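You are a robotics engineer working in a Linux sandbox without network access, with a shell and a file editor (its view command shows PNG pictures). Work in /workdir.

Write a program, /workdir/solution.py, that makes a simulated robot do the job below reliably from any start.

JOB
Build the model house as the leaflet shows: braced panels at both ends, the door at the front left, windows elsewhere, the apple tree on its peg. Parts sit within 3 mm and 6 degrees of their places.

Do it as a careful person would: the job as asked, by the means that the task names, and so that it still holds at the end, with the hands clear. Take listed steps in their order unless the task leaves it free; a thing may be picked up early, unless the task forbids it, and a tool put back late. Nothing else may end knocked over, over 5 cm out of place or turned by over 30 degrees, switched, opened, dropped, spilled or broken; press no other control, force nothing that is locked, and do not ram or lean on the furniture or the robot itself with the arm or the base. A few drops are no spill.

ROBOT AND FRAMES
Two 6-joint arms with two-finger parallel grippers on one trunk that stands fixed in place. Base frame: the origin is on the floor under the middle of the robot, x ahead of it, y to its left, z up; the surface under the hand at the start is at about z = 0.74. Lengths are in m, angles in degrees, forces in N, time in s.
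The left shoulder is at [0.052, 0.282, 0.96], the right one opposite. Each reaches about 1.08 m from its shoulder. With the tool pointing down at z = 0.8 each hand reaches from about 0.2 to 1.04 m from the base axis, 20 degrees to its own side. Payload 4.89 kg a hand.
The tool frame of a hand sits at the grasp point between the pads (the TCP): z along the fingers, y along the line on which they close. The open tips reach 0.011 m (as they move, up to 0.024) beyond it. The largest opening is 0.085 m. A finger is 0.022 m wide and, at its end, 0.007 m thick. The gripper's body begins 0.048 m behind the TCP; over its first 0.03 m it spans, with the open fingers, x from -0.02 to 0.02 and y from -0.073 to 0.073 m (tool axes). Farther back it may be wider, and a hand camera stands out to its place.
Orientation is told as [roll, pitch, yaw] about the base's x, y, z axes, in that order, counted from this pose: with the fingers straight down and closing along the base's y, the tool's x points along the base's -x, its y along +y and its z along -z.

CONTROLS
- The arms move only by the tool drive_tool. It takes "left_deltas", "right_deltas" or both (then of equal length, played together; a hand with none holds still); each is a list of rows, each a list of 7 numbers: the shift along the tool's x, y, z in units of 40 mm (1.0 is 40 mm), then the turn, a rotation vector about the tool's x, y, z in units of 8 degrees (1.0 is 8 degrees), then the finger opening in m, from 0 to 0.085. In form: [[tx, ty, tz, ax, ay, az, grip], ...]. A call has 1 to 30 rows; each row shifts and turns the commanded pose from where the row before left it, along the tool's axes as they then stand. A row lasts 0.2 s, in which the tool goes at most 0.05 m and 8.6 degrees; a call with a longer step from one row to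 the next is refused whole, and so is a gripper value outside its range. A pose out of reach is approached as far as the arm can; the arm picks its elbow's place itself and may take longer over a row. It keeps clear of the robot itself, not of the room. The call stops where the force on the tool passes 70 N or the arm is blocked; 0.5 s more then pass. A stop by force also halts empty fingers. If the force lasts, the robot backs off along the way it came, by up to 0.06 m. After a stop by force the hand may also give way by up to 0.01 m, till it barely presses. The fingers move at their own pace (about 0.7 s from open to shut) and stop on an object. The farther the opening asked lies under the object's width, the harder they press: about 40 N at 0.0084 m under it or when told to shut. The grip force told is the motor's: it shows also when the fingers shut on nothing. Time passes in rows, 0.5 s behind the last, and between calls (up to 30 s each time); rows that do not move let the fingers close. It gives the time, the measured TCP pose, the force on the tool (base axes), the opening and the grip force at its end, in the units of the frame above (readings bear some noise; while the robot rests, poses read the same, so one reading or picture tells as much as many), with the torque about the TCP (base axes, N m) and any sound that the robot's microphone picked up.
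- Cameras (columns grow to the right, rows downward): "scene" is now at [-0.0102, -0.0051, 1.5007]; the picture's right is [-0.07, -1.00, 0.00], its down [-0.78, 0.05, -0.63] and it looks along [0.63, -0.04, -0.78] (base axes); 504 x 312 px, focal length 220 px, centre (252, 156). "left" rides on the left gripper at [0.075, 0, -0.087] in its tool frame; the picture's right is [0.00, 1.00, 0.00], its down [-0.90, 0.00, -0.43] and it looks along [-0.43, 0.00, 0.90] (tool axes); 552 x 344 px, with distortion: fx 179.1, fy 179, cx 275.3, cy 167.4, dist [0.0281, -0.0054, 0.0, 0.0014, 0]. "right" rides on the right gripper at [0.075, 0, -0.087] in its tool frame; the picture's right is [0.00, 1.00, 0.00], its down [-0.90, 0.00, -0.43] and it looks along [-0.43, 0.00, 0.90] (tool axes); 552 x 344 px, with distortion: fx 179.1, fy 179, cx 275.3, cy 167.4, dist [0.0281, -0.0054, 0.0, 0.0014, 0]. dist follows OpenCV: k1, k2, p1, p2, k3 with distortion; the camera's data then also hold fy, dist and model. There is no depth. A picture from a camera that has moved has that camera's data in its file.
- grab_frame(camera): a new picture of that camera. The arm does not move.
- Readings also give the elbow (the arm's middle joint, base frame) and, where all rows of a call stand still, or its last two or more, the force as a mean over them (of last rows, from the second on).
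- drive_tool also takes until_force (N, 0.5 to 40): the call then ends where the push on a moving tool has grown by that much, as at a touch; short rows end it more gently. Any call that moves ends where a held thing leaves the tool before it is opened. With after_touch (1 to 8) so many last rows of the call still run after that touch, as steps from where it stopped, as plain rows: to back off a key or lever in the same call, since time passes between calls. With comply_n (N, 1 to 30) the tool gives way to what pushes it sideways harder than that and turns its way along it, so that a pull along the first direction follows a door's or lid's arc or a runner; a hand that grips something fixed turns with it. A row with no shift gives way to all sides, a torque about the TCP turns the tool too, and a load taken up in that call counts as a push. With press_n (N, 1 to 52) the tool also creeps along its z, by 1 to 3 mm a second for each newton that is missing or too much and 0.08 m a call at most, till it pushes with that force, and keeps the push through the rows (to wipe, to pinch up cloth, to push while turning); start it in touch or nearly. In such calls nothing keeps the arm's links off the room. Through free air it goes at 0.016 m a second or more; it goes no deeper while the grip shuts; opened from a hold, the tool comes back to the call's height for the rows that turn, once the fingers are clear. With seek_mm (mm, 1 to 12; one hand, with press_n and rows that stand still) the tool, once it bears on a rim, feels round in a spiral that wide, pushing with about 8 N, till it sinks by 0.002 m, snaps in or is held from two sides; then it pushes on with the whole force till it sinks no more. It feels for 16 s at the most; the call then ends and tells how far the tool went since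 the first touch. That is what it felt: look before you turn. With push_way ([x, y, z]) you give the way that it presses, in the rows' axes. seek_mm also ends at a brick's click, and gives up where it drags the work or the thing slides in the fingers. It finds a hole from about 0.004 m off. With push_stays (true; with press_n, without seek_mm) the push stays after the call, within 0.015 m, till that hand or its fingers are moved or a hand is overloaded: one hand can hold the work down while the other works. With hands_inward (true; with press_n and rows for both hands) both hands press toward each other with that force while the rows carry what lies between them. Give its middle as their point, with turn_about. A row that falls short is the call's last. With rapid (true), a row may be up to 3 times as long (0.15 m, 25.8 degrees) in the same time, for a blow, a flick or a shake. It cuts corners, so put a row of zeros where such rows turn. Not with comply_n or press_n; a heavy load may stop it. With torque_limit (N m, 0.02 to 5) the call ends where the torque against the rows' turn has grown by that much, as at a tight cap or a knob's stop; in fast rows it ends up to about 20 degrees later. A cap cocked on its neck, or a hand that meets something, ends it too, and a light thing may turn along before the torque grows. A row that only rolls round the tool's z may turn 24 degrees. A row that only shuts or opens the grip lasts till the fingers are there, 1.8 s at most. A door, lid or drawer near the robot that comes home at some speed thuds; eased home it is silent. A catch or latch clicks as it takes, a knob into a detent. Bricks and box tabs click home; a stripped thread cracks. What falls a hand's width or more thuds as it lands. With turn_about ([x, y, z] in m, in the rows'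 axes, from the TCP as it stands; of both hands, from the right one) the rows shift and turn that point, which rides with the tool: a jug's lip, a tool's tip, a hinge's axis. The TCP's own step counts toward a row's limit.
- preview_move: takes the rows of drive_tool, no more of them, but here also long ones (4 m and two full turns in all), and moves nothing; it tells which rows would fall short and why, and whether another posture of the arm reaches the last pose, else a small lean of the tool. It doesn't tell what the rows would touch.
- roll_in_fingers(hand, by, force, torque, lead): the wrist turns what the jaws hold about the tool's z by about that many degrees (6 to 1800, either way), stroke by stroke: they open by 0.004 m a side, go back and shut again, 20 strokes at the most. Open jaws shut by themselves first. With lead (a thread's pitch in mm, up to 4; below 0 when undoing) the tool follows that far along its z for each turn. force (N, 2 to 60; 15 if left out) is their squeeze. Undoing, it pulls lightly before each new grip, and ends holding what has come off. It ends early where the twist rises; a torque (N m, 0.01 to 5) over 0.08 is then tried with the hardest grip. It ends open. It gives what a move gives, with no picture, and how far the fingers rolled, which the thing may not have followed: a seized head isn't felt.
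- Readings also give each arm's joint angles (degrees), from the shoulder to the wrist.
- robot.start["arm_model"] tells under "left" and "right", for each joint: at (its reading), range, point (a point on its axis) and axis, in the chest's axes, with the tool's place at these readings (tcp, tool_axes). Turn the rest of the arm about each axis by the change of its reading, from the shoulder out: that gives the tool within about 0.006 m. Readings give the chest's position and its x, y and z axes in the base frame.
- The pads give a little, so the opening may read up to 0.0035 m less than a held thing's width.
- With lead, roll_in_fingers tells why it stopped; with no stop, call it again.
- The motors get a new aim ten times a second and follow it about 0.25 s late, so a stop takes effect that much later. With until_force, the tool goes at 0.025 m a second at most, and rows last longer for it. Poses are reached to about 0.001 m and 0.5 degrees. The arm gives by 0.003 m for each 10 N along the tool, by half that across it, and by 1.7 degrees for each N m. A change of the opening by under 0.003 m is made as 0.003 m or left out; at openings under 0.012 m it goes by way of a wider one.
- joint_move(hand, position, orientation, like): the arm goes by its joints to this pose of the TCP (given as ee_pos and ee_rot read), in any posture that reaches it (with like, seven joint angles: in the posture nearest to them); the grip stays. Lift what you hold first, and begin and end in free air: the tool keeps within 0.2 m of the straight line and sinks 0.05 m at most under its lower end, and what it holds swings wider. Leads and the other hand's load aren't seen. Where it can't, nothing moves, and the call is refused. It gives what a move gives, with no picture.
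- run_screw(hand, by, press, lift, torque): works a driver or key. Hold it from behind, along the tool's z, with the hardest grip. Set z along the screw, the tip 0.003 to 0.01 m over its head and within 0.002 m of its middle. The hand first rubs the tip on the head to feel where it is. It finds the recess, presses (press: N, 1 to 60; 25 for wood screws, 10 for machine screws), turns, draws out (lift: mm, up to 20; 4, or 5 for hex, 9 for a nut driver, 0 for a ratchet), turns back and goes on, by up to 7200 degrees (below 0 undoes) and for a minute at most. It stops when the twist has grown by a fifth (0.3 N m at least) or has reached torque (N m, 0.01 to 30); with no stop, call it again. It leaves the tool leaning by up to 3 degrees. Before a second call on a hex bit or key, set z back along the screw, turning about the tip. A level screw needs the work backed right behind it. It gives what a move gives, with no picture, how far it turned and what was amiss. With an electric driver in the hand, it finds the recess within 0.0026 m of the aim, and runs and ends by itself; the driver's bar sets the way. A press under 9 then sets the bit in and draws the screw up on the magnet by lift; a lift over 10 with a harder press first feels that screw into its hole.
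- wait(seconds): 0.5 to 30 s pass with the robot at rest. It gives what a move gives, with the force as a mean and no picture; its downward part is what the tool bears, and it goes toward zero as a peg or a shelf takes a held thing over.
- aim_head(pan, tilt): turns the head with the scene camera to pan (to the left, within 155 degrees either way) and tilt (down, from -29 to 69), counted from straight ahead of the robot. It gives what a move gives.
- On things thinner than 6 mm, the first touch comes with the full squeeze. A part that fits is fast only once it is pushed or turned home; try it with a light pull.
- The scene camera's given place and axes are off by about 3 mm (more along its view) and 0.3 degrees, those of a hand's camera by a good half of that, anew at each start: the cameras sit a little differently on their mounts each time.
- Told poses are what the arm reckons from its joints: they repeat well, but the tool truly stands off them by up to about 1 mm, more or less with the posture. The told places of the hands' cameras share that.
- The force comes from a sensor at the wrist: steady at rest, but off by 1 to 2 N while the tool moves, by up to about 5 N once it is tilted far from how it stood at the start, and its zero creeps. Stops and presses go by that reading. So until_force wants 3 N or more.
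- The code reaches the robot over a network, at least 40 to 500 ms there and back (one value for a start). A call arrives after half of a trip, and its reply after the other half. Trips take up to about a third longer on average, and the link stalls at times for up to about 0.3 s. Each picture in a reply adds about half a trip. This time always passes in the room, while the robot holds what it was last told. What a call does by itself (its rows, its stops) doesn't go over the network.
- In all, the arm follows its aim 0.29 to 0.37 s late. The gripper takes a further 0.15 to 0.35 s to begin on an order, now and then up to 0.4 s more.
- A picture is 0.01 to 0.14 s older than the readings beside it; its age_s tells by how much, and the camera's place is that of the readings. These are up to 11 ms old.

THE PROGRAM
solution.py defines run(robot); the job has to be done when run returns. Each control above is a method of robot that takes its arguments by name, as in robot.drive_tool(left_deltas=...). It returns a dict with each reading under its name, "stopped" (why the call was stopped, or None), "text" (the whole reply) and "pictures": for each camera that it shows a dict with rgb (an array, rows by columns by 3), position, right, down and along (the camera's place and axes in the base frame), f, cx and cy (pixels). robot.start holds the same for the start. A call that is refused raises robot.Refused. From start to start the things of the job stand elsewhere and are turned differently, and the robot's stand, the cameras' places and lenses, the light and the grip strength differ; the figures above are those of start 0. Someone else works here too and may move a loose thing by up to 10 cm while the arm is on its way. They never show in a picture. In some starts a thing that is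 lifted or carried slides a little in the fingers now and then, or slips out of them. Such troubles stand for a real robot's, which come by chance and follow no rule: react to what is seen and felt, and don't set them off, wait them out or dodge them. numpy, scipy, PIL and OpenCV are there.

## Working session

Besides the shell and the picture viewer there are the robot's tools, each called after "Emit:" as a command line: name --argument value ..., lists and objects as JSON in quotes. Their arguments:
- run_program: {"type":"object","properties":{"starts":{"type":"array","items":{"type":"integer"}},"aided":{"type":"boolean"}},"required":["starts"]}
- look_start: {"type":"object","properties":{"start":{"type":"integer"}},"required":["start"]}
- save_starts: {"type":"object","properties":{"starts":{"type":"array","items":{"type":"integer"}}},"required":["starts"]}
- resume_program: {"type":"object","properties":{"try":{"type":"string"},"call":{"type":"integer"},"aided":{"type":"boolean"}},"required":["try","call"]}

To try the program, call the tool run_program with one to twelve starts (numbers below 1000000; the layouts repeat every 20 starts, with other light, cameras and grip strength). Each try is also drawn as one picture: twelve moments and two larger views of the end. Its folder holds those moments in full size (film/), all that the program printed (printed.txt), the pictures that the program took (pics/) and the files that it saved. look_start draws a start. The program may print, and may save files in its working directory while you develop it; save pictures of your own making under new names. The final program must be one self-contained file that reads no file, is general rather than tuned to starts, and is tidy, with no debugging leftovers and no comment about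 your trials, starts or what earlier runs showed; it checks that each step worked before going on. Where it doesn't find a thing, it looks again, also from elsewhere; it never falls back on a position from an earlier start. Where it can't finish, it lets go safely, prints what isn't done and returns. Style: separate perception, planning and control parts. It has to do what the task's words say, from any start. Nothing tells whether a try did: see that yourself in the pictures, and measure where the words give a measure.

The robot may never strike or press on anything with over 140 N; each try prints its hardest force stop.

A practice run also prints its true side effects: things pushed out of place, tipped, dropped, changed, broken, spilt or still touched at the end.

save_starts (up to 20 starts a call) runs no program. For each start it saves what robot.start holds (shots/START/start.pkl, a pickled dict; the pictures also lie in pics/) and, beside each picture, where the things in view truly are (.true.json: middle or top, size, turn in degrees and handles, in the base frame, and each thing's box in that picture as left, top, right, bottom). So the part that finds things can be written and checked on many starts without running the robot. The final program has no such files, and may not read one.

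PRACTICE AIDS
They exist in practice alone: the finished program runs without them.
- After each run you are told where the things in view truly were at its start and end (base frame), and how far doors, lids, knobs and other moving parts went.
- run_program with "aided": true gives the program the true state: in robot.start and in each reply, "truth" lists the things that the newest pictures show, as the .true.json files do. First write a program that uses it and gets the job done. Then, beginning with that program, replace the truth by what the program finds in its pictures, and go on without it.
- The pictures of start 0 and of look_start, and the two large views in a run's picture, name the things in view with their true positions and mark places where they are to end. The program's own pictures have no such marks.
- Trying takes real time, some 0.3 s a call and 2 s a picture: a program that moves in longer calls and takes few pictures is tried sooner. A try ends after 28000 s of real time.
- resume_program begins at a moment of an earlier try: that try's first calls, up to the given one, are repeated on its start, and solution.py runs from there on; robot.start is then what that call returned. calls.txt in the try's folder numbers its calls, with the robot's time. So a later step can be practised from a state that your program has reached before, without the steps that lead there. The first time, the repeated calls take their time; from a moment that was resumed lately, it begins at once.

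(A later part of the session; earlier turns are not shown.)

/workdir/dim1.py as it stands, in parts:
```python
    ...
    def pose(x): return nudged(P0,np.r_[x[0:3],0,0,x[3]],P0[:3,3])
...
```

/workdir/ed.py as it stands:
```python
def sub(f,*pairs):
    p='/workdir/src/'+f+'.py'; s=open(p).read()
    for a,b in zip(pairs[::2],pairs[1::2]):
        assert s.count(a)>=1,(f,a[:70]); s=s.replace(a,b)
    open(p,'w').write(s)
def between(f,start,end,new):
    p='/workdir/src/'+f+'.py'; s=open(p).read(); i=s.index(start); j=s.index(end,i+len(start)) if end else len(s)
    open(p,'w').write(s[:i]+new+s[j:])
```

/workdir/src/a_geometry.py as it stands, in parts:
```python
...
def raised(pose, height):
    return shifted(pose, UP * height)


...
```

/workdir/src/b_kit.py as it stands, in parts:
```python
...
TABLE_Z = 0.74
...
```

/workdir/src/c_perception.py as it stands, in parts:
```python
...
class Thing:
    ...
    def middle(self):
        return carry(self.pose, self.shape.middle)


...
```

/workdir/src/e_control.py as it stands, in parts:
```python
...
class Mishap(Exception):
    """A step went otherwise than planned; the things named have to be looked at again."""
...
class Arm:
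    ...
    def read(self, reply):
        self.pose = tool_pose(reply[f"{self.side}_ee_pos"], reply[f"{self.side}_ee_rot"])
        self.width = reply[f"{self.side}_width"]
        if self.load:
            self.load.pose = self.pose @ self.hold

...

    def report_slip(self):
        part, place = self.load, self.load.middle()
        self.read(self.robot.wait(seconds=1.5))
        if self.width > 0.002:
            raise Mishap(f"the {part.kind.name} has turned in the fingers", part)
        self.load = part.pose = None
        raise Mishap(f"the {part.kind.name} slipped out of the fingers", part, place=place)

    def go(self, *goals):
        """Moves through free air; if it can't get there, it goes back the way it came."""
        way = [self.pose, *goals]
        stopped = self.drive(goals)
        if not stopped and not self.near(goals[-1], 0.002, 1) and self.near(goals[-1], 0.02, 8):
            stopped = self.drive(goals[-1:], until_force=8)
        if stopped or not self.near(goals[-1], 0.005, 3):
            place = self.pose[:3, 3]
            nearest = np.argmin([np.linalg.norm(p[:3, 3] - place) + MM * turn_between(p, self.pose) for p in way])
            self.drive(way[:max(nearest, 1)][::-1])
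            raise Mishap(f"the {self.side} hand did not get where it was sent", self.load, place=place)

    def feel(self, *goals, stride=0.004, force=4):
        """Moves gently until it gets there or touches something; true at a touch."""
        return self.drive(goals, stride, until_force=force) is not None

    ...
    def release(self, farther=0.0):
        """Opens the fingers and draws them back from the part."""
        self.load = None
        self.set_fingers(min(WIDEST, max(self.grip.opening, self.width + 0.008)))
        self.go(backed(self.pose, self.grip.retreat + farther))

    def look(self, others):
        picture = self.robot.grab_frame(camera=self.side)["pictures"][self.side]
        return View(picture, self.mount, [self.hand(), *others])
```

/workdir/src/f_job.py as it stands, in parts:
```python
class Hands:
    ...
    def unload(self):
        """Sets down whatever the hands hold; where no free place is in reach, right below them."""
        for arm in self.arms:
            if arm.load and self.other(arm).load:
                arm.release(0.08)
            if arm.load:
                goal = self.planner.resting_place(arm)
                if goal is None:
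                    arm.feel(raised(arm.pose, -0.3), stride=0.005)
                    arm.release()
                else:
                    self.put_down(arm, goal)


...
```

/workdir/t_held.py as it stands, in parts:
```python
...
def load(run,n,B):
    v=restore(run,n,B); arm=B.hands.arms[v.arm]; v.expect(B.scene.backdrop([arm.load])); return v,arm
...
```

```bash
cd /workdir; for s in 13 14; do echo == $s; grep -E "PRINT|FORCED|FINAL|CALL|DO (shift|drag)|locate.*p(2[3-9]|[3-9][0-9]|[1-9][0-9][0-9])" runs/014_start$s/log.txt | grep -v "slipped out" | cut -c1-150; done
```

```text
== 13
 240.2 FORCED DROP post 10 11 (468.2 -103.4 792.3 y172.7 t0.3)
 245.9 PRINT Looking again: the post has turned in the fingers.
 252.6 PRINT Looking again: the right hand did not get where it was sent.
 282.4 locate post True p39 (490.7 -307.8 740.2 y-93.0 t0.1) [1.61 2.69] e0.87 TRUE [ 0.3 -0.2  0.3] y0 t0 5s
 314.4 locate post True p43 (491.0 -307.4 740.0 y-94.5 t0.0) [1.55 2.54] e0.90 TRUE [ 0.  -0.6  0.5] y1 t0 6s
 356.8 PRINT Looking again: the base is not where it should be.
 376.5 locate base True p52 (466.1 -80.4 740.0 y179.5 t0.0) [3.97 5.58] e0.92 TRUE [-0.6 -0.8  0. ] y1 t0 2s
 404.2 locate base True p56 (466.2 -80.3 740.0 y179.5 t0.0) [4.28 5.76] e0.93 TRUE [-0.7 -0.8  0. ] y1 t0 2s
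 623.8 FORCED DROP post 17 24 (510.0 -121.3 865.0 y-108.3 t0.1)
 650.5 locate post True p93 (504.5 -116.7 770.1 y71.1 t0.2) [1.83 2.55] e0.86 TRUE [-0.5 -0.2  0.4] y1 t0 6s
 682.0 locate post True p97 (504.3 -116.5 770.1 y-108.9 t0.3) [1.69 2.14] e0.91 TRUE [-0.6 -0.5  0.4] y1 t0 5s
 720.5    CALL 293 ['press_n', 'comply_n']   
 751.6 FORCED DROP braced panel 12 14 (542.8 -81.4 865.1 y-90.7 t0.1)
 781.3 locate braced panel True p109 (542.1 -80.6 835.5 y-25.7 t179.7) [1.54 2.06] e0.77 TRUE [-0.2 -0.3  0.1] y-64 t0 6s
 812.6 locate braced panel True p113 (542.1 -80.8 835.3 y100.0 t177.8) [1.4  1.87] e0.85 TRUE [-1.4 -0.3  0.3] y-10 t0 5s
 812.6 DO shift (490.0 -280.0 740.0 y90.0 t0.0) braced panel left g[ 0.  0. 26.] w12 lean 2>68 right g[ 0. -2. 34.] w61 lean 68>45 p113 real 655
 898.0 PRINT Looking again: the post is not where it should be.
 920.8 locate post True p124 (543.1 -43.6 766.0 y179.4 t14.8) [2.1  2.67] e0.85 TRUE [-0.9 -1.  -0.1] y1 t15 6s
 952.1 locate post True p128 (542.7 -44.0 765.9 y89.4 t15.0) [2.01 2.5 ] e0.85 TRUE [-0.6 -0.8  0.1] y1 t15 6s
1190.2 FORCED DROP door panel 9 16 (557.6 -139.3 865.5 y-40.4 t0.4)
1215.3 locate door panel False p165 6s
1260.9 locate door panel True p173 (713.8 -296.2 786.4 y-45.0 t89.7) [1.2  3.68] e0.64 TRUE [-0.5  0.4 -0.5] y-77 t90 11s
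1302.7 locate door panel True p177 (713.8 -296.4 786.9 y-47.5 t91.0) [0.83 2.5 ] e0.68 TRUE [-0.8  0.2 -0.4] y-75 t90 9s
1302.7 DO shift (870.0 -300.0 740.0 y-90.0 t0.0) door panel right g[12.  0. 54.] w12 lean 31>60  p177 real 1057
1418.6 FORCED DROP loft floor 10 14 (458.5 -32.1 865.4 y15.7 t0.3)
1458.5 locate loft floor True p193 (447.7 20.7 756.5 y179.3 t17.3) [3.74 4.72] e0.80 TRUE [ 0.3 -0.4 -0.4] y1 t17 7s
1494.7 locate loft floor True p197 (447.5 21.4 756.2 y179.6 t17.3) [5.32 6.01] e0.79 TRUE [ 0.6 -1.1 -0.1] y0 t17 7s
1603.4 FORCED DROP gable 13 18 (432.8 -160.5 884.0 y161.0 t0.1)
1631.2 locate gable True p214 (390.1 -405.8 738.6 y168.6 t1.2) [1.1 1.9] e0.89 TRUE [0.3 0.4 2.1] y-1 t0 6s
1663.7 locate gable True p218 (390.4 -406.4 740.0 y168.1 t0.1) [2.05 2.88] e0.81 TRUE [-0.4  0.4  0.7] y-0 t0 7s
1766.2 FORCED DROP ridge strip 13 14 (465.8 -79.3 959.1 y-0.5 t0.1)
1803.6 locate ridge strip True p235 (467.2 -80.1 927.5 y179.0 t0.3) [3.09 4.18] e0.82  7s
1835.8 locate ridge strip True p239 (467.4 -80.1 927.0 y179.1 t1.1) [3.03 4.22] e0.79  6s
2020.3 FINAL po:0.3/0 po:0.6/0 po:0.7/0 po:0.6/0 po:0.3/0 po:0.4/1 br:1.3/0 br:1.4/1 wi:0.4/0 wi:1.0/0 wi:0.7/0 do:0.8/0 lo:0.9/0 ga:0.5/0 ga:0.4/0 ro
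2020.3 PRINT The house is built.
== 14
 300.9 FORCED DROP post 8 10 (653.1 -60.0 792.5 y-179.4 t0.2)
 306.3 PRINT Looking again: the post has turned in the fingers.
 312.7    CALL 120 [] stopped in row 3 (right hand): the held thing left the tool; the commanded pose is now the measured one  
 337.9 locate post True p45 (704.6 9.1 765.7 y89.0 t13.2) [2.35 2.83] e0.87 TRUE [-0.3 -0.5 -0.1] y-1 t13 6s
 337.9 locate base True p45 (666.2 85.9 740.0 y-90.1 t0.0) [3.22 4.77] e0.82 TRUE [-0.2 -0.4  0. ] y0 t0 2s
 337.9 locate apple tree True p45 (807.6 -36.7 740.0 y126.2 t0.0) [1.66 2.96] e0.85  6s
 380.6 locate post True p49 (705.1 8.8 765.0 y179.0 t13.7) [2.16 2.49] e0.88 TRUE [-0.5 -0.4  0.7] y-1 t13 6s
 413.7 locate base True p53 (666.6 86.2 740.0 y-90.1 t0.0) [4.25 5.73] e0.88 TRUE [-0.6 -0.7  0. ] y0 t0 2s
 451.5 locate apple tree True p57 (807.2 -36.8 740.3 y-68.6 t0.3) [1.88 3.44] e0.85  6s
 653.8 PRINT Looking again: the post does not go into its place.
 845.8    CALL 345 ['press_n', 'comply_n']   
 858.0    CALL 351 ['press_n', 'comply_n']   
 936.6 FORCED DROP window panel 2 16 (684.8 -203.9 777.3 y-84.9 t0.4)
 967.7 locate window panel True p125 (686.1 -202.8 745.6 y-86.2 t0.7) [0.55 2.59] e0.82 TRUE [-0.7 -0.   0.7] y0 t0 6s
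1000.7 locate window panel True p129 (685.7 -202.4 745.9 y-86.1 t0.6) [0.68 2.39] e0.87 TRUE [-0.4 -0.5  0.4] y0 t0 6s
1068.8 FORCED DROP window panel 10 15 (714.3 -40.6 865.8 y-88.6 t0.3)
1104.2 locate window panel True p141 (714.3 -82.0 769.7 y-90.4 t90.1) [1.24 2.2 ] e0.68 TRUE [-1.1 -0.3  0.3] y-1 t90 6s
1149.0 locate window panel True p145 (713.5 -81.5 770.5 y-90.7 t90.8) [1.8  2.52] e0.76 TRUE [ 0.1 -0.8 -0.1] y-0 t90 7s
1236.8 FORCED DROP window panel 12 16 (630.5 -20.3 864.3 y-89.1 t0.2)
1270.9 locate window panel True p157 (671.9 -23.1 764.9 y-172.2 t92.4) [2.67 4.6 ] e0.73 TRUE [-1.8  0.4  0.4] y-1 t90 11s
1316.9 locate window panel True p161 (671.0 -22.6 765.3 y-173.1 t91.2) [3.79 5.8 ] e0.79 TRUE [-0.9  0.1 -0.6] y0 t90 8s
1316.9 DO shift (500.0 -160.0 740.0 y180.0 t0.0) window panel left g[  0. -11.  54.] w61 lean 31>60  p161 real 1095
1431.6 FORCED DROP door panel 7 16 (632.0 -85.8 835.0 y-86.8 t0.2)
1462.1 locate door panel False p177 7s
1510.7 locate door panel True p185 (628.7 -99.2 771.5 y-88.0 t74.3) [1.15 4.56] e0.62 TRUE [-0.4 -3.4 -1.4] y1 t73 13s
1557.6 locate door panel True p189 (628.4 -101.9 768.9 y93.6 t73.3) [1.43 2.56] e0.82 TRUE [-0.4 -0.9  0.7] y-1 t73 7s
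1677.4    CALL 648 [] stopped in row 4 (left hand): the held thing left the tool; the commanded pose is now the measured one  
1702.0 locate loft floor True p207 (519.2 238.2 739.9 y-161.8 t0.2) [5.5  6.09] e0.93 TRUE [-0.2 -1.1 -0.3] y-0 t0 7s
1736.2 locate loft floor True p211 (519.0 238.1 739.8 y-161.8 t0.3) [5.67 6.12] e0.93 TRUE [ 0.  -1.1 -0.2] y-0 t0 7s
1895.1 FORCED DROP roof 12 14 (666.5 86.9 884.4 y-89.3 t0.2)
1922.0 locate roof True p233 (667.3 86.7 842.5 y-89.7 t0.2) [3.79 3.98] e0.87  7s
1956.0 locate roof True p237 (667.3 86.7 842.4 y-89.7 t0.1) [3.84 4.04] e0.90  7s
2041.2 FORCED DROP chimney 8 11 (654.2 196.2 959.3 y88.8 t0.1)
2068.6 locate chimney True p249 (549.8 311.1 750.7 y-62.7 t87.3) [2.51 2.89] e0.86  6s
2102.0 locate chimney True p253 (550.0 310.9 750.2 y27.1 t87.0) [3.39 3.66] e0.91  6s
2142.3 DO shift (560.0 300.0 740.0 y-30.0 t0.0) chimney left g[  0. -15.  42.] w24 lean 43>45  p258 real 1788
2288.6 FINAL po:0.1/1 po:0.2/0 po:0.1/0 po:0.4/0 po:0.6/0 po:0.2/1 br:1.0/0 br:0.2/0 wi:0.7/0 wi:0.6/0 wi:1.1/0 do:0.4/0 lo:0.9/1 ga:0.8/1 ga:1.7/1 ro
2288.6 PRINT The house is built.
```

```bash
cd /workdir; for s in 11 12; do echo == $s; grep -E "PRINT|FORCED|FINAL|CALL|DO (shift|drag)|locate.*(False|e0.[345])" runs/014_start$s/log.txt | grep -v "slipped out" | cut -c1-150; done
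```

```text
== 11
  40.2 locate rack True p8 (687.3 -271.8 740.0 y-91.9 t0.0) [4.74 8.31] e0.59  3s
  40.2 locate gable True p8 (576.6 -522.0 740.0 y107.5 t0.0) [2.79 4.97] e0.45 TRUE [ 2.4 -1.   0.7] y0 t0 2s
  40.2 locate post True p8 (524.1 -341.0 740.0 y153.9 t0.0) [2.03 3.92] e0.53 TRUE [2.9 1.  0.5] y3 t0 2s
 250.8    CALL 104 ['press_n', 'comply_n']   
 376.0 FORCED DROP post 11 17 (616.7 -195.9 833.5 y-100.4 t0.2)
 475.3 DO shift (420.0 -270.0 740.0 y0.0 t0.0) post right g[18.  0. 48.] w22 lean 30>60  p72 real 401
 492.0 PRINT Looking again: the fingers did not close on the post as planned.
 543.3 DO shift (400.0 -280.0 740.0 y-60.0 t0.0) post right g[ 0. 18. 32.] w22 lean 30>60  p82 real 456
 667.0 FORCED DROP braced panel 12 13 (580.4 -57.4 865.7 y-82.5 t0.2)
 672.4 PRINT Looking again: the braced panel has turned in the fingers.
 674.8    CALL 308 [] stopped in row 9 (right hand): the held thing left the tool; the commanded pose is now the measured one  
 761.8 DO shift (370.0 110.0 740.0 y-120.0 t0.0) braced panel left g[-14.   0.  11.] w12 lean 0>68 right g[15.  0. 62.] w12 lean 68>45 p112 real 635
 967.0 FORCED DROP window panel 9 17 (630.4 -195.4 833.8 y-36.0 t0.3)
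1053.3 DO shift (420.0 -270.0 740.0 y180.0 t0.0) window panel left g[ 0. 16. 32.] w61 lean 0>45 right g[ 0.  0. 55.] w12 lean 45>0 p149 real 876
1264.4 FORCED DROP gable 9 19 (459.5 -247.3 802.4 y125.0 t0.3)
1365.1 DO shift (480.0 -290.0 740.0 y90.0 t0.0) gable left g[16. -0. 30.] w61 lean 0>45 right g[  0. -28.  34.] w14 lean 45>45 p187 real 1141
1540.1 FORCED DROP ridge strip 7 17 (363.5 -146.0 949.3 y61.7 t0.1)
1565.7 locate ridge strip False p210 7s
1654.1 DO shift (460.0 -290.0 740.0 y0.0 t0.0) ridge strip left g[12. 18. 12.] w25 lean 0>45 right g[-32.   0.  27.] w16 lean 45>0 p222 real 1383
1907.5 FINAL po:0.6/0 po:0.4/1 po:0.5/0 po:0.7/0 po:0.5/1 po:0.5/1 br:1.2/1 br:0.7/0 wi:0.2/0 wi:0.3/0 wi:1.0/0 do:0.4/0 lo:1.1/0 ga:1.6/0 ga:1.5/0 ro
1907.5 PRINT The house is built.
== 12
  40.4 locate rack True p8 (713.3 -403.3 740.0 y90.6 t0.0) [3.7  7.67] e0.52  3s
  40.4 locate gable True p8 (751.4 -538.2 740.0 y66.5 t0.0) [2.17 3.83] e0.59 TRUE [ 2.6 -2.8  0.7] y-0 t0 2s
  40.4 locate gable True p8 (531.2 -551.9 740.0 y92.4 t0.0) [2.14 3.95] e0.59 TRUE [-0.2 -3.1  0.7] y-1 t0 2s
  40.4 locate post True p8 (886.5 -530.5 740.0 y-153.4 t0.0) [1.9  3.47] e0.41 TRUE [3.5 1.5 0.5] y-37 t0 2s
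  40.4 locate post True p8 (502.0 -328.6 740.0 y167.2 t0.0) [1.68 3.42] e0.53 TRUE [4.  1.6 0.5] y-1 t0 2s
  40.4 locate post True p8 (456.2 -313.8 740.0 y-155.0 t0.0) [1.02 2.22] e0.49 TRUE [ 2.8 -1.2  0.5] y15 t0 3s
 340.1 FORCED DROP post 14 18 (656.0 -273.4 787.1 y-99.7 t0.2)
 759.2 FORCED DROP loft floor 13 16 (554.5 -139.0 864.6 y-83.8 t0.3)
 917.3 FORCED DROP gable 10 23 (670.7 -346.6 847.2 y75.4 t0.1)
 944.3 locate chimney False p136 6s
 981.2 locate chimney False p140 6s
1225.2 FORCED DROP chimney 8 19 (435.1 -44.6 851.9 y167.0 t0.2)
1340.3 DO shift (530.0 90.0 740.0 y-30.0 t0.0) chimney right g[16.  0. 36.] w24 lean 28>60  p183 real 1122
1483.4 FINAL po:0.6/0 po:0.5/0 po:0.4/1 po:0.4/1 po:0.0/1 po:0.4/2 br:1.1/0 br:1.1/0 wi:0.6/0 wi:0.7/1 wi:0.3/0 do:0.6/1 lo:1.3/0 ga:2.5/0 ga:1.6/0 ro
1483.4 PRINT The house is built.
```

```bash
cd /workdir; python - <<'E'
from ed import *
between('e_control','''    def report_slip(self):''','''    def go(self''','''    def report_slip(self):
        """Gives up a load that has slipped; if the fingers have caught it again, it is set down on the spot."""
        part, place = self.load, self.load.middle()
        self.load = part.pose = None
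        self.read(self.robot.wait(seconds=1.5))
        if self.width > 0.002:
            self.set_down()
        raise Mishap(f"the {part.kind.name} slipped out of the fingers", part, place=place)

''')
sub('e_control','''    def look(self, others):''','''    def set_down(self):
        """Lowers the hand until what it holds rests on something, and lets go."""
        self.feel(raised(self.pose, TABLE_Z + 0.02 - self.pose[2, 3]), stride=0.005)
        self.release()

    def look(self, others):''')
sub('f_job','''                    arm.feel(raised(arm.pose, -0.3), stride=0.005)
                    arm.release()
''','''                    arm.set_down()
''')
E
awk '$1>915 && $1<1050' runs/014_start12/log.txt | cut -c1-150 | head -20; echo; awk '$1>545 && $1<655' runs/014_start14/log.txt | cut -c1-150 | grep -v "follow base" | head -24;  awk '$1>545 && $1<655' runs/014_start14/log.txt | grep "follow base" | cut -c1-150 | head -5; grep mount runs/014_start14/log.txt
```

```text
 917.3 FORCED DROP gable 10 23 (670.7 -346.6 847.2 y75.4 t0.1)
 922.9 PRINT Looking again: the gable slipped out of the fingers.
 944.3 locate gable True p136 (672.5 -338.9 755.6 y-107.1 t0.2) [1.97 2.74] e0.79 TRUE [-0.5 -1.   0.1] y0 t0 5s
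 944.3   follow base True p136 d[-0.1 1.5 0.0|0.0 0.0 0.0] [1.15 1.32] e0.91 TRUE [ 1.4 -0.4  0. ] y-0 t0
 944.3   follow rack True p136 d[-0.3 0.5 0.0|0.0 0.0 -0.1] [4.85 5.13] e0.89 
 944.3   follow chimney False p136 d[0.0 0.0 0.0|0.0 0.0 0.0] [0.02 0.37] e0.37 
 944.3 locate chimney False p136 6s
 981.2 locate gable True p140 (672.3 -339.3 756.0 y72.9 t0.1) [1.95 2.72] e0.81 TRUE [-0.3 -0.7 -0.3] y0 t0 6s
 981.2 locate chimney False p140 6s
 981.2   follow base True p140 d[-0.0 0.4 0.0|0.0 0.0 0.2] [1.11 1.27] e0.84 TRUE [ 1.9 -0.4  0. ] y-0 t0
 981.2   follow rack True p140 d[-0.2 0.2 0.0|0.0 0.0 0.0] [4.9  5.16] e0.88 
1031.9 locate chimney True p148 (624.2 260.6 740.0 y79.8 t0.0) [4.03 5.73] e0.79  11s
1031.9   follow base True p148 d[1.1 -2.5 0.0|0.0 0.0 -0.6] [3.84 4.29] e0.76 TRUE [-0.8 -1.4  0. ] y0 t0
1031.9   follow rack True p148 d[1.4 -0.9 0.0|0.0 0.0 -0.1] [5.89 6.68] e0.82 

 550.8   follow post True p69 d[-0.1 -1.2 0.0|0.0 0.0 0.1] [0.93 1.06] e0.89 TRUE [-0.5 -0.8  0.5] y0 t0
 563.0   held p70 [-1.49  0.31 -0.98] [-0.2  -0.14  0.02] w0.0219 [0.62 0.64] e0.70 TRUE [-0.6 -0.9 -0.3] y0 t0
 567.8   lower d[-0.5 -0.5 11.3|0.0 0.1 0.1] F [-0.2, -0.8, 0.4] [0.06, 0.01, 0.01]
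 568.9   held p71 [0. 0. 0.] [-0.  0.  0.] w0.0219 [0.63 0.65] e0.70 TRUE [-0.6 -0.4  0. ] y0 t0
 573.3   lower d[-0.2 0.1 10.8|0.0 0.1 -0.4] F [-0.7, -0.8, 0.0] [0.09, -0.09, 0.0]
 574.4   held p72 [-0.24  0.02  0.3 ] [0.04 0.53 0.02] w0.0219 [0.63 0.65] e0.78 TRUE [-1.  -0.3  0.3] y-0 t0
 578.8   lower d[-0.5 0.4 11.3|0.0 0.1 0.0] F [0.4, -0.4, -0.8] [0.09, -0.01, -0.01]
 579.9   held p73 [0. 0. 0.] [-0.  0.  0.] w0.0219 [0.63 0.65] e0.80 TRUE [-1.3  0.   0. ] y0 t1
 584.1   lower d[-0.7 0.1 11.3|0.0 0.1 0.1] F [-0.2, -0.5, -0.1] [0.06, -0.05, 0.01]
 585.3   held p74 [0.02 0.29 0.25] [ 0.07 -0.15 -0.  ] w0.0219 [0.63 0.65] e0.85 TRUE [-0.8 -0.9  0.2] y0 t1
 589.4   lower d[-0.1 -0.6 11.0|-0.3 -0.0 0.1] F [-0.3, -0.6, 0.7] [0.03, 0.02, 0.01]
 590.6   held p75 [-0.  0. -0.] [-0. -0.  0.] w0.0219 [0.63 0.65] e0.79 TRUE [-1.  -0.1  0.7] y0 t0
 595.1   lower d[-0.8 0.5 10.4|0.2 -0.0 0.1] F [0.1, -0.6, -0.4] [0.13, -0.01, 0.01]
 596.2   held p76 [ 0.  0. -0.] [-0.  0.  0.] w0.0219 [0.63 0.65] e0.84 TRUE [-0.5 -0.3 -0.2] y0 t1
 600.6   lower d[-0.0 0.0 12.1|0.3 -0.0 0.0] F [-0.3, -0.7, 1.1] [0.1, -0.11, 0.0]
 601.7   held p77 [ 0.04  0.01 -0.63] [0.02 0.   0.02] w0.0219 [0.63 0.65] e0.81 TRUE [-1.  -0.8  0.2] y0 t0
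 606.1   lower d[-0.0 0.4 12.3|-0.0 0.1 0.1] F [-0.9, -0.9, 0.1] [0.18, -0.03, 0.01]
 607.2   held p78 [ 0. -0.  0.] [ 0.  0. -0.] w0.0219 [0.62 0.65] e0.66 TRUE [-0.5 -0.7 -0.2] y0 t0
 611.8   lower d[-0.2 0.6 11.3|-0.1 0.1 -0.4] F [0.0, -0.8, -0.1] [0.06, -0.01, 0.02]
 612.9   held p79 [0. 0. 0.] [0. 0. 0.] w0.0219 [0.64 0.65] e0.70 TRUE [-1.3 -0.7 -0.3] y-0 t0
 617.4   lower d[-0.7 0.8 12.2|-0.1 0.1 0.1] F [0.0, -1.0, 0.7] [0.11, 0.02, 0.01]
 618.7   held p80 [0.06 0.03 1.05] [0.01 0.5  0.03] w0.0219 [0.64 0.66] e0.81 TRUE [-1.5 -0.4  0.8] y0 t0
 623.2   lower d[-0.4 0.3 10.5|0.0 0.5 -0.4] F [-0.1, -0.1, -0.2] [0.06, -0.11, 0.02]
 624.5   held p81 [-0. -0. -0.] [ 0. -0. -0.] w0.0219 [0.64 0.65] e0.79 TRUE [-1.  -1.2  0.8] y-0 t1
 563.0   follow base True p70 d[0.1 -0.0 0.0|0.0 0.0 -0.0] [0.68 0.84] e0.97 TRUE [-0.7 -0.5  0. ] y0 t0
 568.9   follow base True p71 d[0.0 0.1 0.0|0.0 0.0 -0.0] [0.67 0.82] e0.96 TRUE [-0.8 -0.5  0. ] y0 t0
 574.4   follow base True p72 d[0.5 0.2 0.0|0.0 0.0 0.1] [0.67 0.83] e0.95 TRUE [-1.1 -0.1  0. ] y0 t0
 579.9   follow base True p73 d[-0.3 -0.2 0.0|0.0 0.0 -0.1] [0.67 0.82] e0.97 TRUE [-0.9 -0.4  0. ] y0 t0
 585.3   follow base True p74 d[-0.2 0.0 0.0|0.0 0.0 0.0] [0.67 0.83] e0.97 TRUE [-0.9 -0.6  0. ] y0 t0
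 107.2 mount 7 d[1.0 -1.3 -2.4|-0.2 0.2 -0.2] (615.3 15.8 740.0 y-89.7 t0.0)
 163.5 mount 7 d[-0.1 1.5 -1.3|0.0 0.2 -0.2] (615.3 15.6 740.0 y-89.8 t0.0)
```

```bash
cd /workdir; ls; wc -l src/*; cat build.py; cat drops.py
```

```text
anal1.py
build.py
cal0.py
cal1.py
cal2.py
cal3.py
colem.py
colfit.py
dev.py
dim1.py
dim2.py
dimfit.py
drops.py
ed.py
geo.py
lib0.py
meas.py
mkres.py
mont.py
mount0.pkl
pics
runs
shots
solution.py
src
src_bak1
start0
t1.py
t_es.py
t_g.py
t_held.py
t_held2.py
t_loc.py
t_plan.py
t_rev.py
t_roof.py
t_roof2.py
t_surv.py
t_tree.py
t_tree2.py
up.py
v
   334 src/a_geometry.py
    35 src/b2_colours.py
   187 src/b_kit.py
   214 src/c2_search.py
   262 src/c3_scene.py
   276 src/c_perception.py
   357 src/d2_planning.py
    57 src/d_kinematics.py
   115 src/e_control.py
   377 src/f_job.py
    82 src/z_debug.py
  2296 total
import glob,sys
F=sorted(glob.glob('/workdir/src/[a-y]*.py'),key=lambda f:(f.split('/')[-1][0],f.split('/')[-1][1]!='_',f))
if 'final' not in sys.argv: F+=['/workdir/src/z_debug.py']+[a for a in sys.argv[1:]]
s=''.join(open(f).read() for f in F); compile(s,'solution.py','exec'); open('/workdir/solution.py','w').write(s); print(len(s.split('\n')),'lines')


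# ---- forced drops (development only) ----
_drop = dict(rng=None, done=set())
def _drop_rng(self):
    if _drop['rng'] is None:
        _drop['rng'] = np.random.default_rng(int(1e4 * abs(self.arms[0].robot.start['right_ee_pos'][0])) + DROP_SEED)
    return _drop['rng']
DROP_SEED, DROP_P = 2, 0.35
@hook(Hands, 'insert')
def _(o, self, arm, seat, twin):
    rng = _drop_rng(self)
    if seat not in _drop['done'] and not _st.get('res'):
        _drop['done'].add(seat)
        if rng.random() < DROP_P * (0.5 if seat.kind is POST else 1):
            goal = raised(self.scene.target(seat) @ twin @ inverse(arm.hold), seat.entry + HOVER)
            way = [arm.pose] + self.planner.route(arm, goal, [self.other(arm).hand()])
            way = [blend(a, b, s) for a, b in zip(way, way[1:]) for s in np.linspace(0, 1, 2 + int(np.linalg.norm(a[:3, 3] - b[:3, 3]) / 0.045))[1:]]
            k = max(rng.integers(1, len(way), 2)); part = arm.load
            arm.go(*way[:k]); log('FORCED DROP', part.kind.name, k, len(way), pp(part.pose))
            arm.load = None; arm.opening = arm.width + 0.006; arm.drive(way[k - 1:k + 2]); arm.load = part; arm.read(_st['reply'])
            arm.opening = 0; arm.drive([arm.pose])
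            log('  still held', arm.width)
    return o(self, arm, seat, twin)
```

```bash
cd /workdir; cat src/f_job.py
```

```text
class Hands:
    """The skills of the two arms: looking, taking, inserting, setting down and handing over."""

    SURVEY = ((0.50, 0.42, 8), (0.78, 0.45, 5), (0.72, 0.10, 5), (0.50, 0.10, 8))
    # Where a part is tried in turn when it lands on the edge of its seat: along and across the pads, in mm.
    TRIALS = ((0, 0), (0, 0), (1, 0), (-1, 0), (0, 0.8), (0, -0.8), (2, 0), (-2, 0),
              (1.2, 1), (-1.2, -1), (1.2, -1), (-1.2, 1), (3.2, 0), (-3.2, 0), (0, 1.7), (0, -1.7))

    def __init__(self, robot, scene):
        self.arms = [Arm(robot, "right"), Arm(robot, "left")]
        self.scene = scene
        self.planner = Planner(scene, self.arms)

    def other(self, arm):
        return self.arms[1 - self.arms.index(arm)]

    def travel(self, arm, goal, opening=None, alone=True):
        """Takes a hand to a pose by a safe route, with the other arm out of the way unless it is needed."""
        other = self.other(arm)
        if alone:
            self.park(other)
        route = self.planner.route(arm, goal, [other.hand()])
        if opening is not None and not arm.load:
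            if opening > arm.opening and not arm.near(route[0], 0.002):
                arm.go(route[0])
            arm.opening = float(opening)
        arm.go(*route)

    def park(self, arm):
        if not arm.near(arm.home, 0.02):
            self.travel(arm, arm.home, alone=False)

    def look(self, arm):
        return arm.look([self.other(arm).hand()])

    def survey(self, shift):
        """Pictures of the whole table from above."""
        views = []
        for arm in self.arms:
            for x, y, pitch in self.SURVEY:
                self.travel(arm, tool_pose((x - shift, (y + shift) * arm.sign, 1.08), (0, pitch, 0)), WIDEST)
                views.append(self.look(arm))
        return views

    def look_around(self, point, distance=0.24, arm=None, **options):
        """Close pictures of a place from several sides, by the arm that can get round it best."""
        nearest = sorted([arm] if arm else self.arms, key=lambda a: np.linalg.norm(point - a.linkage.foot))
        rounds = [(a, list(self.planner.viewpoints(a, point, distance, **options))) for a in nearest]
        arm, tools = max(rounds, key=lambda r: len(r[1]))
        views = []
        for tool in tools:
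            self.travel(arm, tool, WIDEST)
            views.append(self.look(arm))
        return views

    def measure(self, views, *things):
        for thing in things:
            if not self.scene.follow(thing, views):
                raise Mishap(f"the {thing.kind.name} is not where it should be", thing)

    def check_around(self, views, point):
        """Makes sure that the things near a point are still in their places."""
        doubted = [t for t in self.scene.doubted(views) if np.linalg.norm(t.middle() - point) < 0.2]
        doubted = [t for t in doubted if all(t is not arm.load for arm in self.arms)]
        if doubted:
            raise Mishap(f"the {doubted[0].kind.name} has been moved", *doubted)

    def measure_load(self, arm, doubt=1.0):
        """Measures how the part sits in the fingers, and gives the picture; with little doubt only slides count."""
        view = self.look(arm).expect(self.scene.backdrop([arm.load]))
        if self.scene.lost(arm.load, view):
            arm.set_fingers(0)
        sway = 2.0 if arm.load.kind is TREE else 0.25
        steady = doubt * np.array([0.4 * MM, 0.25 * MM, 0.4 * MM, sway, sway, 0.2])
        arm.load.pose = find_held(arm.load.shape, arm.pose @ arm.hold, view,
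                                  arm.pose[:3, :3], carry(arm.pose, arm.grip.contact), steady)
        arm.hold = inverse(arm.pose) @ arm.load.pose
        return view

    def take(self, part, move):
        """Grips a part; false if a close look shows that the move has to be planned anew."""
        scene, arm, grip, before = self.scene, move.arm, move.grip, part.pose
        above, views = backed(part.pose @ grip.pose, grip.retreat), []
        for tool in (self.planner.side_view(arm, above), above):
            if tool is not None:
                self.travel(arm, tool, grip.opening)
                views.append(self.look(arm))
        self.measure(views, *scene.carrier(part), part)
        self.check_around(views[-1:], part.middle())
        if np.linalg.norm(part.pose[:3, 3] - before[:3, 3]) > 0.006 or turn_between(part.pose, before) > 6:
            return False
        if not self.planner.hand_fits(scene.relief([part]).widened(0.001), grip, part.pose @ grip.pose):
            return False
        self.reach_for(arm, part, grip)
        scene.free(part)
        scene.cornered.discard(part)
        return True

    @staticmethod
    def reach_for(arm, part, grip):
        tool = part.pose @ grip.pose
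        arm.go(backed(tool, grip.retreat - 0.01))
        if arm.feel(backed(tool, grip.retreat - 0.014), tool, stride=0.005) and not arm.near(tool, 0.003):
            arm.go(backed(arm.pose, grip.retreat))
            raise Mishap(f"the fingers met something on their way to the {part.kind.name}", part)
        arm.close_on(part, grip)

    @staticmethod
    def lower(arm, goal, entry):
        """Lines the load up just above its seat and lowers it until it bears on something; gives its height then."""
        part, tool = arm.load, goal @ inverse(arm.hold)
        if not (arm.feel(raised(tool, entry + 0.007), stride=0.005)
                or arm.feel(raised(tool, entry + 0.0035), raised(tool, -0.01))):
            raise Mishap(f"nothing bears the {part.kind.name} at its place", part)
        if SEATED < part.pose[2, 3] - goal[2, 3] < entry - 0.003:
            arm.drive([arm.pose] * 8, press_n=7, comply_n=2)
        return part.pose[2, 3] - goal[2, 3]

    def insert(self, arm, seat, twin):
        """Brings the load into its seat, as that twin of its pose."""
        scene, part = self.scene, arm.load
        self.travel(arm, raised(scene.target(seat) @ twin @ inverse(arm.hold), seat.entry + HOVER))
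        for count, (along, across) in enumerate(self.TRIALS):
            views = [self.measure_load(arm, 0.05 if count else 1.0)]
            self.measure(views, scene.base)
            self.check_around(views, part.middle())
            goal, tool = scene.target(seat) @ twin, arm.pose
            offset = along * np.cross(tool[:3, 1], tool[:3, 2] * UP) / max(abs(tool[2, 2]), 0.5) + across * tool[:3, 1]
            if part.pose[2, 3] - goal[2, 3] < seat.entry + 0.004:
                arm.go(raised(tool, goal[2, 3] + seat.entry + 0.01 - part.pose[2, 3]))
            height = self.lower(arm, shifted(goal, MM * offset * (1, 1, 0)), seat.entry)
            if height < SEATED:
                return
            arm.go(raised(arm.pose, max(seat.entry + 0.012 - height, 0.005)))
        raise Mishap(f"the {part.kind.name} does not go into its place", part, scene.base)

    def install(self, part, seat, move):
        scene, arm = self.scene, move.arm
        twin = inverse(scene.target(seat)) @ move.goal
        self.travel(arm, raised(move.goal @ move.grip.pose, max(seat.entry + HOVER, 0.05)), WIDEST)
        self.measure([self.look(arm)], scene.base, *(scene.seated[s] for s in seat.on))
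        if not self.take(part, move):
            return
        self.insert(arm, seat, twin)
        part.pose, scene.seated[seat] = scene.target(seat) @ twin, part
        arm.release()
        self.measure([self.look(arm)], scene.base, part)

    def put_down(self, arm, goal):
        """Sets the load down on the table."""
        part = arm.load
        self.travel(arm, raised(goal @ inverse(arm.hold), 0.03))
        self.measure_load(arm)
        arm.feel(raised(goal @ inverse(arm.hold), 0.012), raised(goal @ inverse(arm.hold), -0.008), force=3.5)
        part.pose = shifted(goal, (part.pose[:3, 3] - goal[:3, 3]) * (1, 1, 0))
        arm.release()

    def hand_over(self, part, move):
        """Passes the load of the move's first arm to the second one."""
        giver, taker, grip = move.arm, move.then.arm, move.then.grip
        self.travel(giver, move.goal @ inverse(giver.hold))
        self.measure_load(giver)
        self.travel(taker, backed(part.pose @ grip.pose, grip.retreat + 0.08), grip.opening, alone=False)
        taker.go(backed(part.pose @ grip.pose, grip.retreat))
        try:
            giver.set_fingers(0)
            self.measure([self.look(taker)], part)
            self.reach_for(taker, part, grip)
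        except Mishap:
            taker.go(backed(taker.pose, 0.08))
            raise
        giver.release(0.08)

    def shift(self, part, move):
        """Carries out a move that ends on the table."""
        if not self.take(part, move):
            return
        if move.then:
            self.hand_over(part, move)
            move = move.then
        self.put_down(move.arm, move.goal)
        self.measure([self.look(move.arm)], part)

    def drag(self, part, move):
        """Draws a part that can't be gripped a little way along, under the shut fingers."""
        arm, way = move.arm, move.goal[:3, 3] - part.pose[:3, 3]
        self.planner.failures[part, "dragged"] += 1
        self.travel(arm, raised(move.grip.pose, 0.02), 0)
        if arm.feel(raised(move.grip.pose, -0.006), force=3):
            arm.drive([arm.pose, shifted(arm.pose, way)], 0.005, press_n=4, push_way=(-UP @ arm.pose[:3, :3]).tolist())
        arm.go(raised(arm.pose, 0.04))
        raise Mishap(f"the {part.kind.name} had to be drawn into the open", part)

    def unload(self):
        """Sets down whatever the hands hold; where no free place is in reach, right below them."""
        for arm in self.arms:
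            if arm.load and self.other(arm).load:
                arm.release(0.08)
            if arm.load:
                goal = self.planner.resting_place(arm)
                if goal is None:
                    arm.set_down()
                else:
                    self.put_down(arm, goal)


class Builder:
    """Does the job step by step, and takes stock whenever a step goes wrong."""

    SHIFTS = (0.0, 0.12, -0.04)
    MOST_STEPS = 250

    def __init__(self, robot):
        self.scene = Scene()
        self.hands = Hands(robot, self.scene)
        self.planner = self.hands.planner
        self.chores = [self.first_look, *(functools.partial(self.calibrate, arm) for arm in self.hands.arms[::-1]),
                       self.read_rack]
        self.mishaps = []

    def first_look(self):
        """Finds the table and what stands on it."""
        scene, views = self.scene, []
        for shift in self.SHIFTS:
            views += self.hands.survey(shift)
            scene.table = find_table(views)
            if scene.table:
                scene.search(views, fallen=False)
            if all(thing.pose is not None for thing in (scene.leaflet, scene.base, scene.rack)):
                return
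        raise Stuck("the base, the rack or the leaflet is not to be seen")

    def calibrate(self, arm):
        """Finds how a hand's camera sits on its mount, from pictures of the base."""
        base = self.scene.base
        views = self.hands.look_around(base.middle(), 0.21, arm, lean=0)
        views += self.hands.look_around(base.middle(), 0.3, arm, yaws=(-90, 0, 90), lean=20)
        if len(views) < 3:
            return
        for view in views:
            view.expect(self.scene.backdrop([base]))
        mount, pose = find_mount(base.shape, base.pose, views)
        for view in views:
            view.pose = view.told @ mount
        if min(edge_share(base.shape, pose, [view]) for view in views) < 0.5:
            raise Mishap("the base is not where it should be", base)
        arm.mount = mount
        self.scene.move(base, pose)

    def read_rack(self):
        """Finds which panel stands where in the rack."""
        scene = self.scene
        views = self.hands.look_around(scene.rack.middle(), 0.28, lean=20)
        self.hands.measure(views, scene.rack)
        scene.sort_panels(views)

    def search(self):
        """Looks all over the table for what is missing."""
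        scene = self.scene
        found, views = [], []
        for shift in self.SHIFTS:
            views += self.hands.survey(shift)
            found += scene.review(views)
            if not scene.missing():
                return self.examine(found)
        if scene.base.pose is not None:
            views = self.hands.look_around(scene.base.middle(), 0.22, yaws=range(-150, 180, 60), lean=-10)
            found += scene.review(views)
        if scene.missing():
            raise Stuck(f"the {scene.missing()[0].kind.name} is nowhere to be seen")
        return self.examine(found)

    def examine(self, things):
        """Searches anew in close pictures for things that were found somewhere else, until two results agree."""
        scene = self.scene
        for thing in (thing for thing in things if thing.pose is not None):
            for distance in (0.22, 0.19, 0.25):
                before, middle = thing.pose, thing.middle()
                scene.forget(thing)
                scene.review(self.hands.look_around(middle, distance))
                if thing.pose is None or lie_alike(thing.shape, before, thing.pose):
                    break

    def take_stock(self, mishap):
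        """Frees the hands and finds out what has changed around the place of a mishap."""
        scene = self.scene
        self.hands.unload()
        place = next((t.middle() for t in mishap.things if t.pose is not None), mishap.place)
        place = np.array([*place[:2], (scene.relief().level(place) + TABLE_Z) / 2])
        found = scene.review(self.hands.look_around(place, 0.27), mishap.things)
        self.examine(found)

    def advance(self):
        """Brings the next part of the leaflet into place, or does what has to come before that."""
        scene, planner = self.scene, self.planner
        seat = next(s for s in SEATS if s not in scene.seated)
        strays = scene.strays()
        parts = strays[:1] or sorted((p for p in scene.loose() if p.kind is seat.kind),
                                     key=lambda p: np.linalg.norm(p.middle() - scene.base.middle()))
        for part in parts:
            if part.kind is seat.kind and len(strays) < 2:
                move = planner.direct(part, twins(seat.kind, scene.target(seat)), seat.entry + HOVER, 31)
                if move:
                    return self.attempt(self.hands.install, part, move, seat=seat)
        for part in strays or parts:
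            move = planner.rearrangement(part)
            if move:
                return self.attempt(self.hands.shift, part, move)
        for part in strays or parts:
            blocker, drag = planner.blocker(part), planner.dragging(part)
            move = blocker and planner.rearrangement(blocker)
            if drag and (not move or blocker in scene.seated.values()):
                return self.attempt(self.hands.drag, part, drag)
            if move:
                scene.cornered.add(part)
                return self.attempt(self.hands.shift, blocker, move)
        raise Stuck(f"there is no way to grip the {(strays or parts)[0].kind.name}")

    def attempt(self, skill, part, move, **details):
        """Carries out a move; the planner will shy from its grips and arms if they keep failing."""
        try:
            skill(part, move=move, **details)
        except Mishap:
            for leg in filter(None, (move, move.then)):
                self.planner.failures.update([(part, leg.grip), (part, leg.arm)])
            raise

    def inspect(self):
        """Looks at the finished house from all sides."""
        scene = self.scene
        views = self.hands.look_around(scene.base.middle() + 0.07 * UP, 0.3, lean=25)
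        self.hands.measure(views, scene.base, *(p for p in scene.parts if p not in scene.covered()))

    def build(self):
        scene = self.scene
        for _ in range(self.MOST_STEPS):
            try:
                if self.mishaps:
                    self.take_stock(self.mishaps[-1])
                    self.mishaps.pop()
                elif scene.missing() and self.chores[:1] != [self.first_look] and (
                        not self.chores or scene.base.pose is None or scene.rack.pose is None):
                    self.search()
                elif self.chores:
                    self.chores[0]()
                    self.chores.pop(0)
                elif len(scene.seated) < len(SEATS):
                    self.advance()
                else:
                    return self.inspect()
            except Mishap as mishap:
                print(f"Looking again: {mishap}.")
                self.mishaps = self.mishaps[-2:] + [mishap]
        raise Stuck("too many steps went wrong")

    def withdraw(self):
        """Leaves both hands empty and clear of the table."""
        for _ in range(3):
            with contextlib.suppress(Mishap):
                self.hands.unload()
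                for arm in self.hands.arms:
                    self.hands.park(arm)
                return


def run(robot):
    builder = Builder(robot)
    try:
        builder.build()
        print("The house is built.")
    except (Stuck, robot.Refused) as reason:
        left = collections.Counter(s.kind.name for s in SEATS if s not in builder.scene.seated)
        print(f"Stopped: {reason}. Not in place:", ", ".join(f"{n} x {name}" for name, n in left.items()) or "unknown")
    finally:
        builder.withdraw()
```

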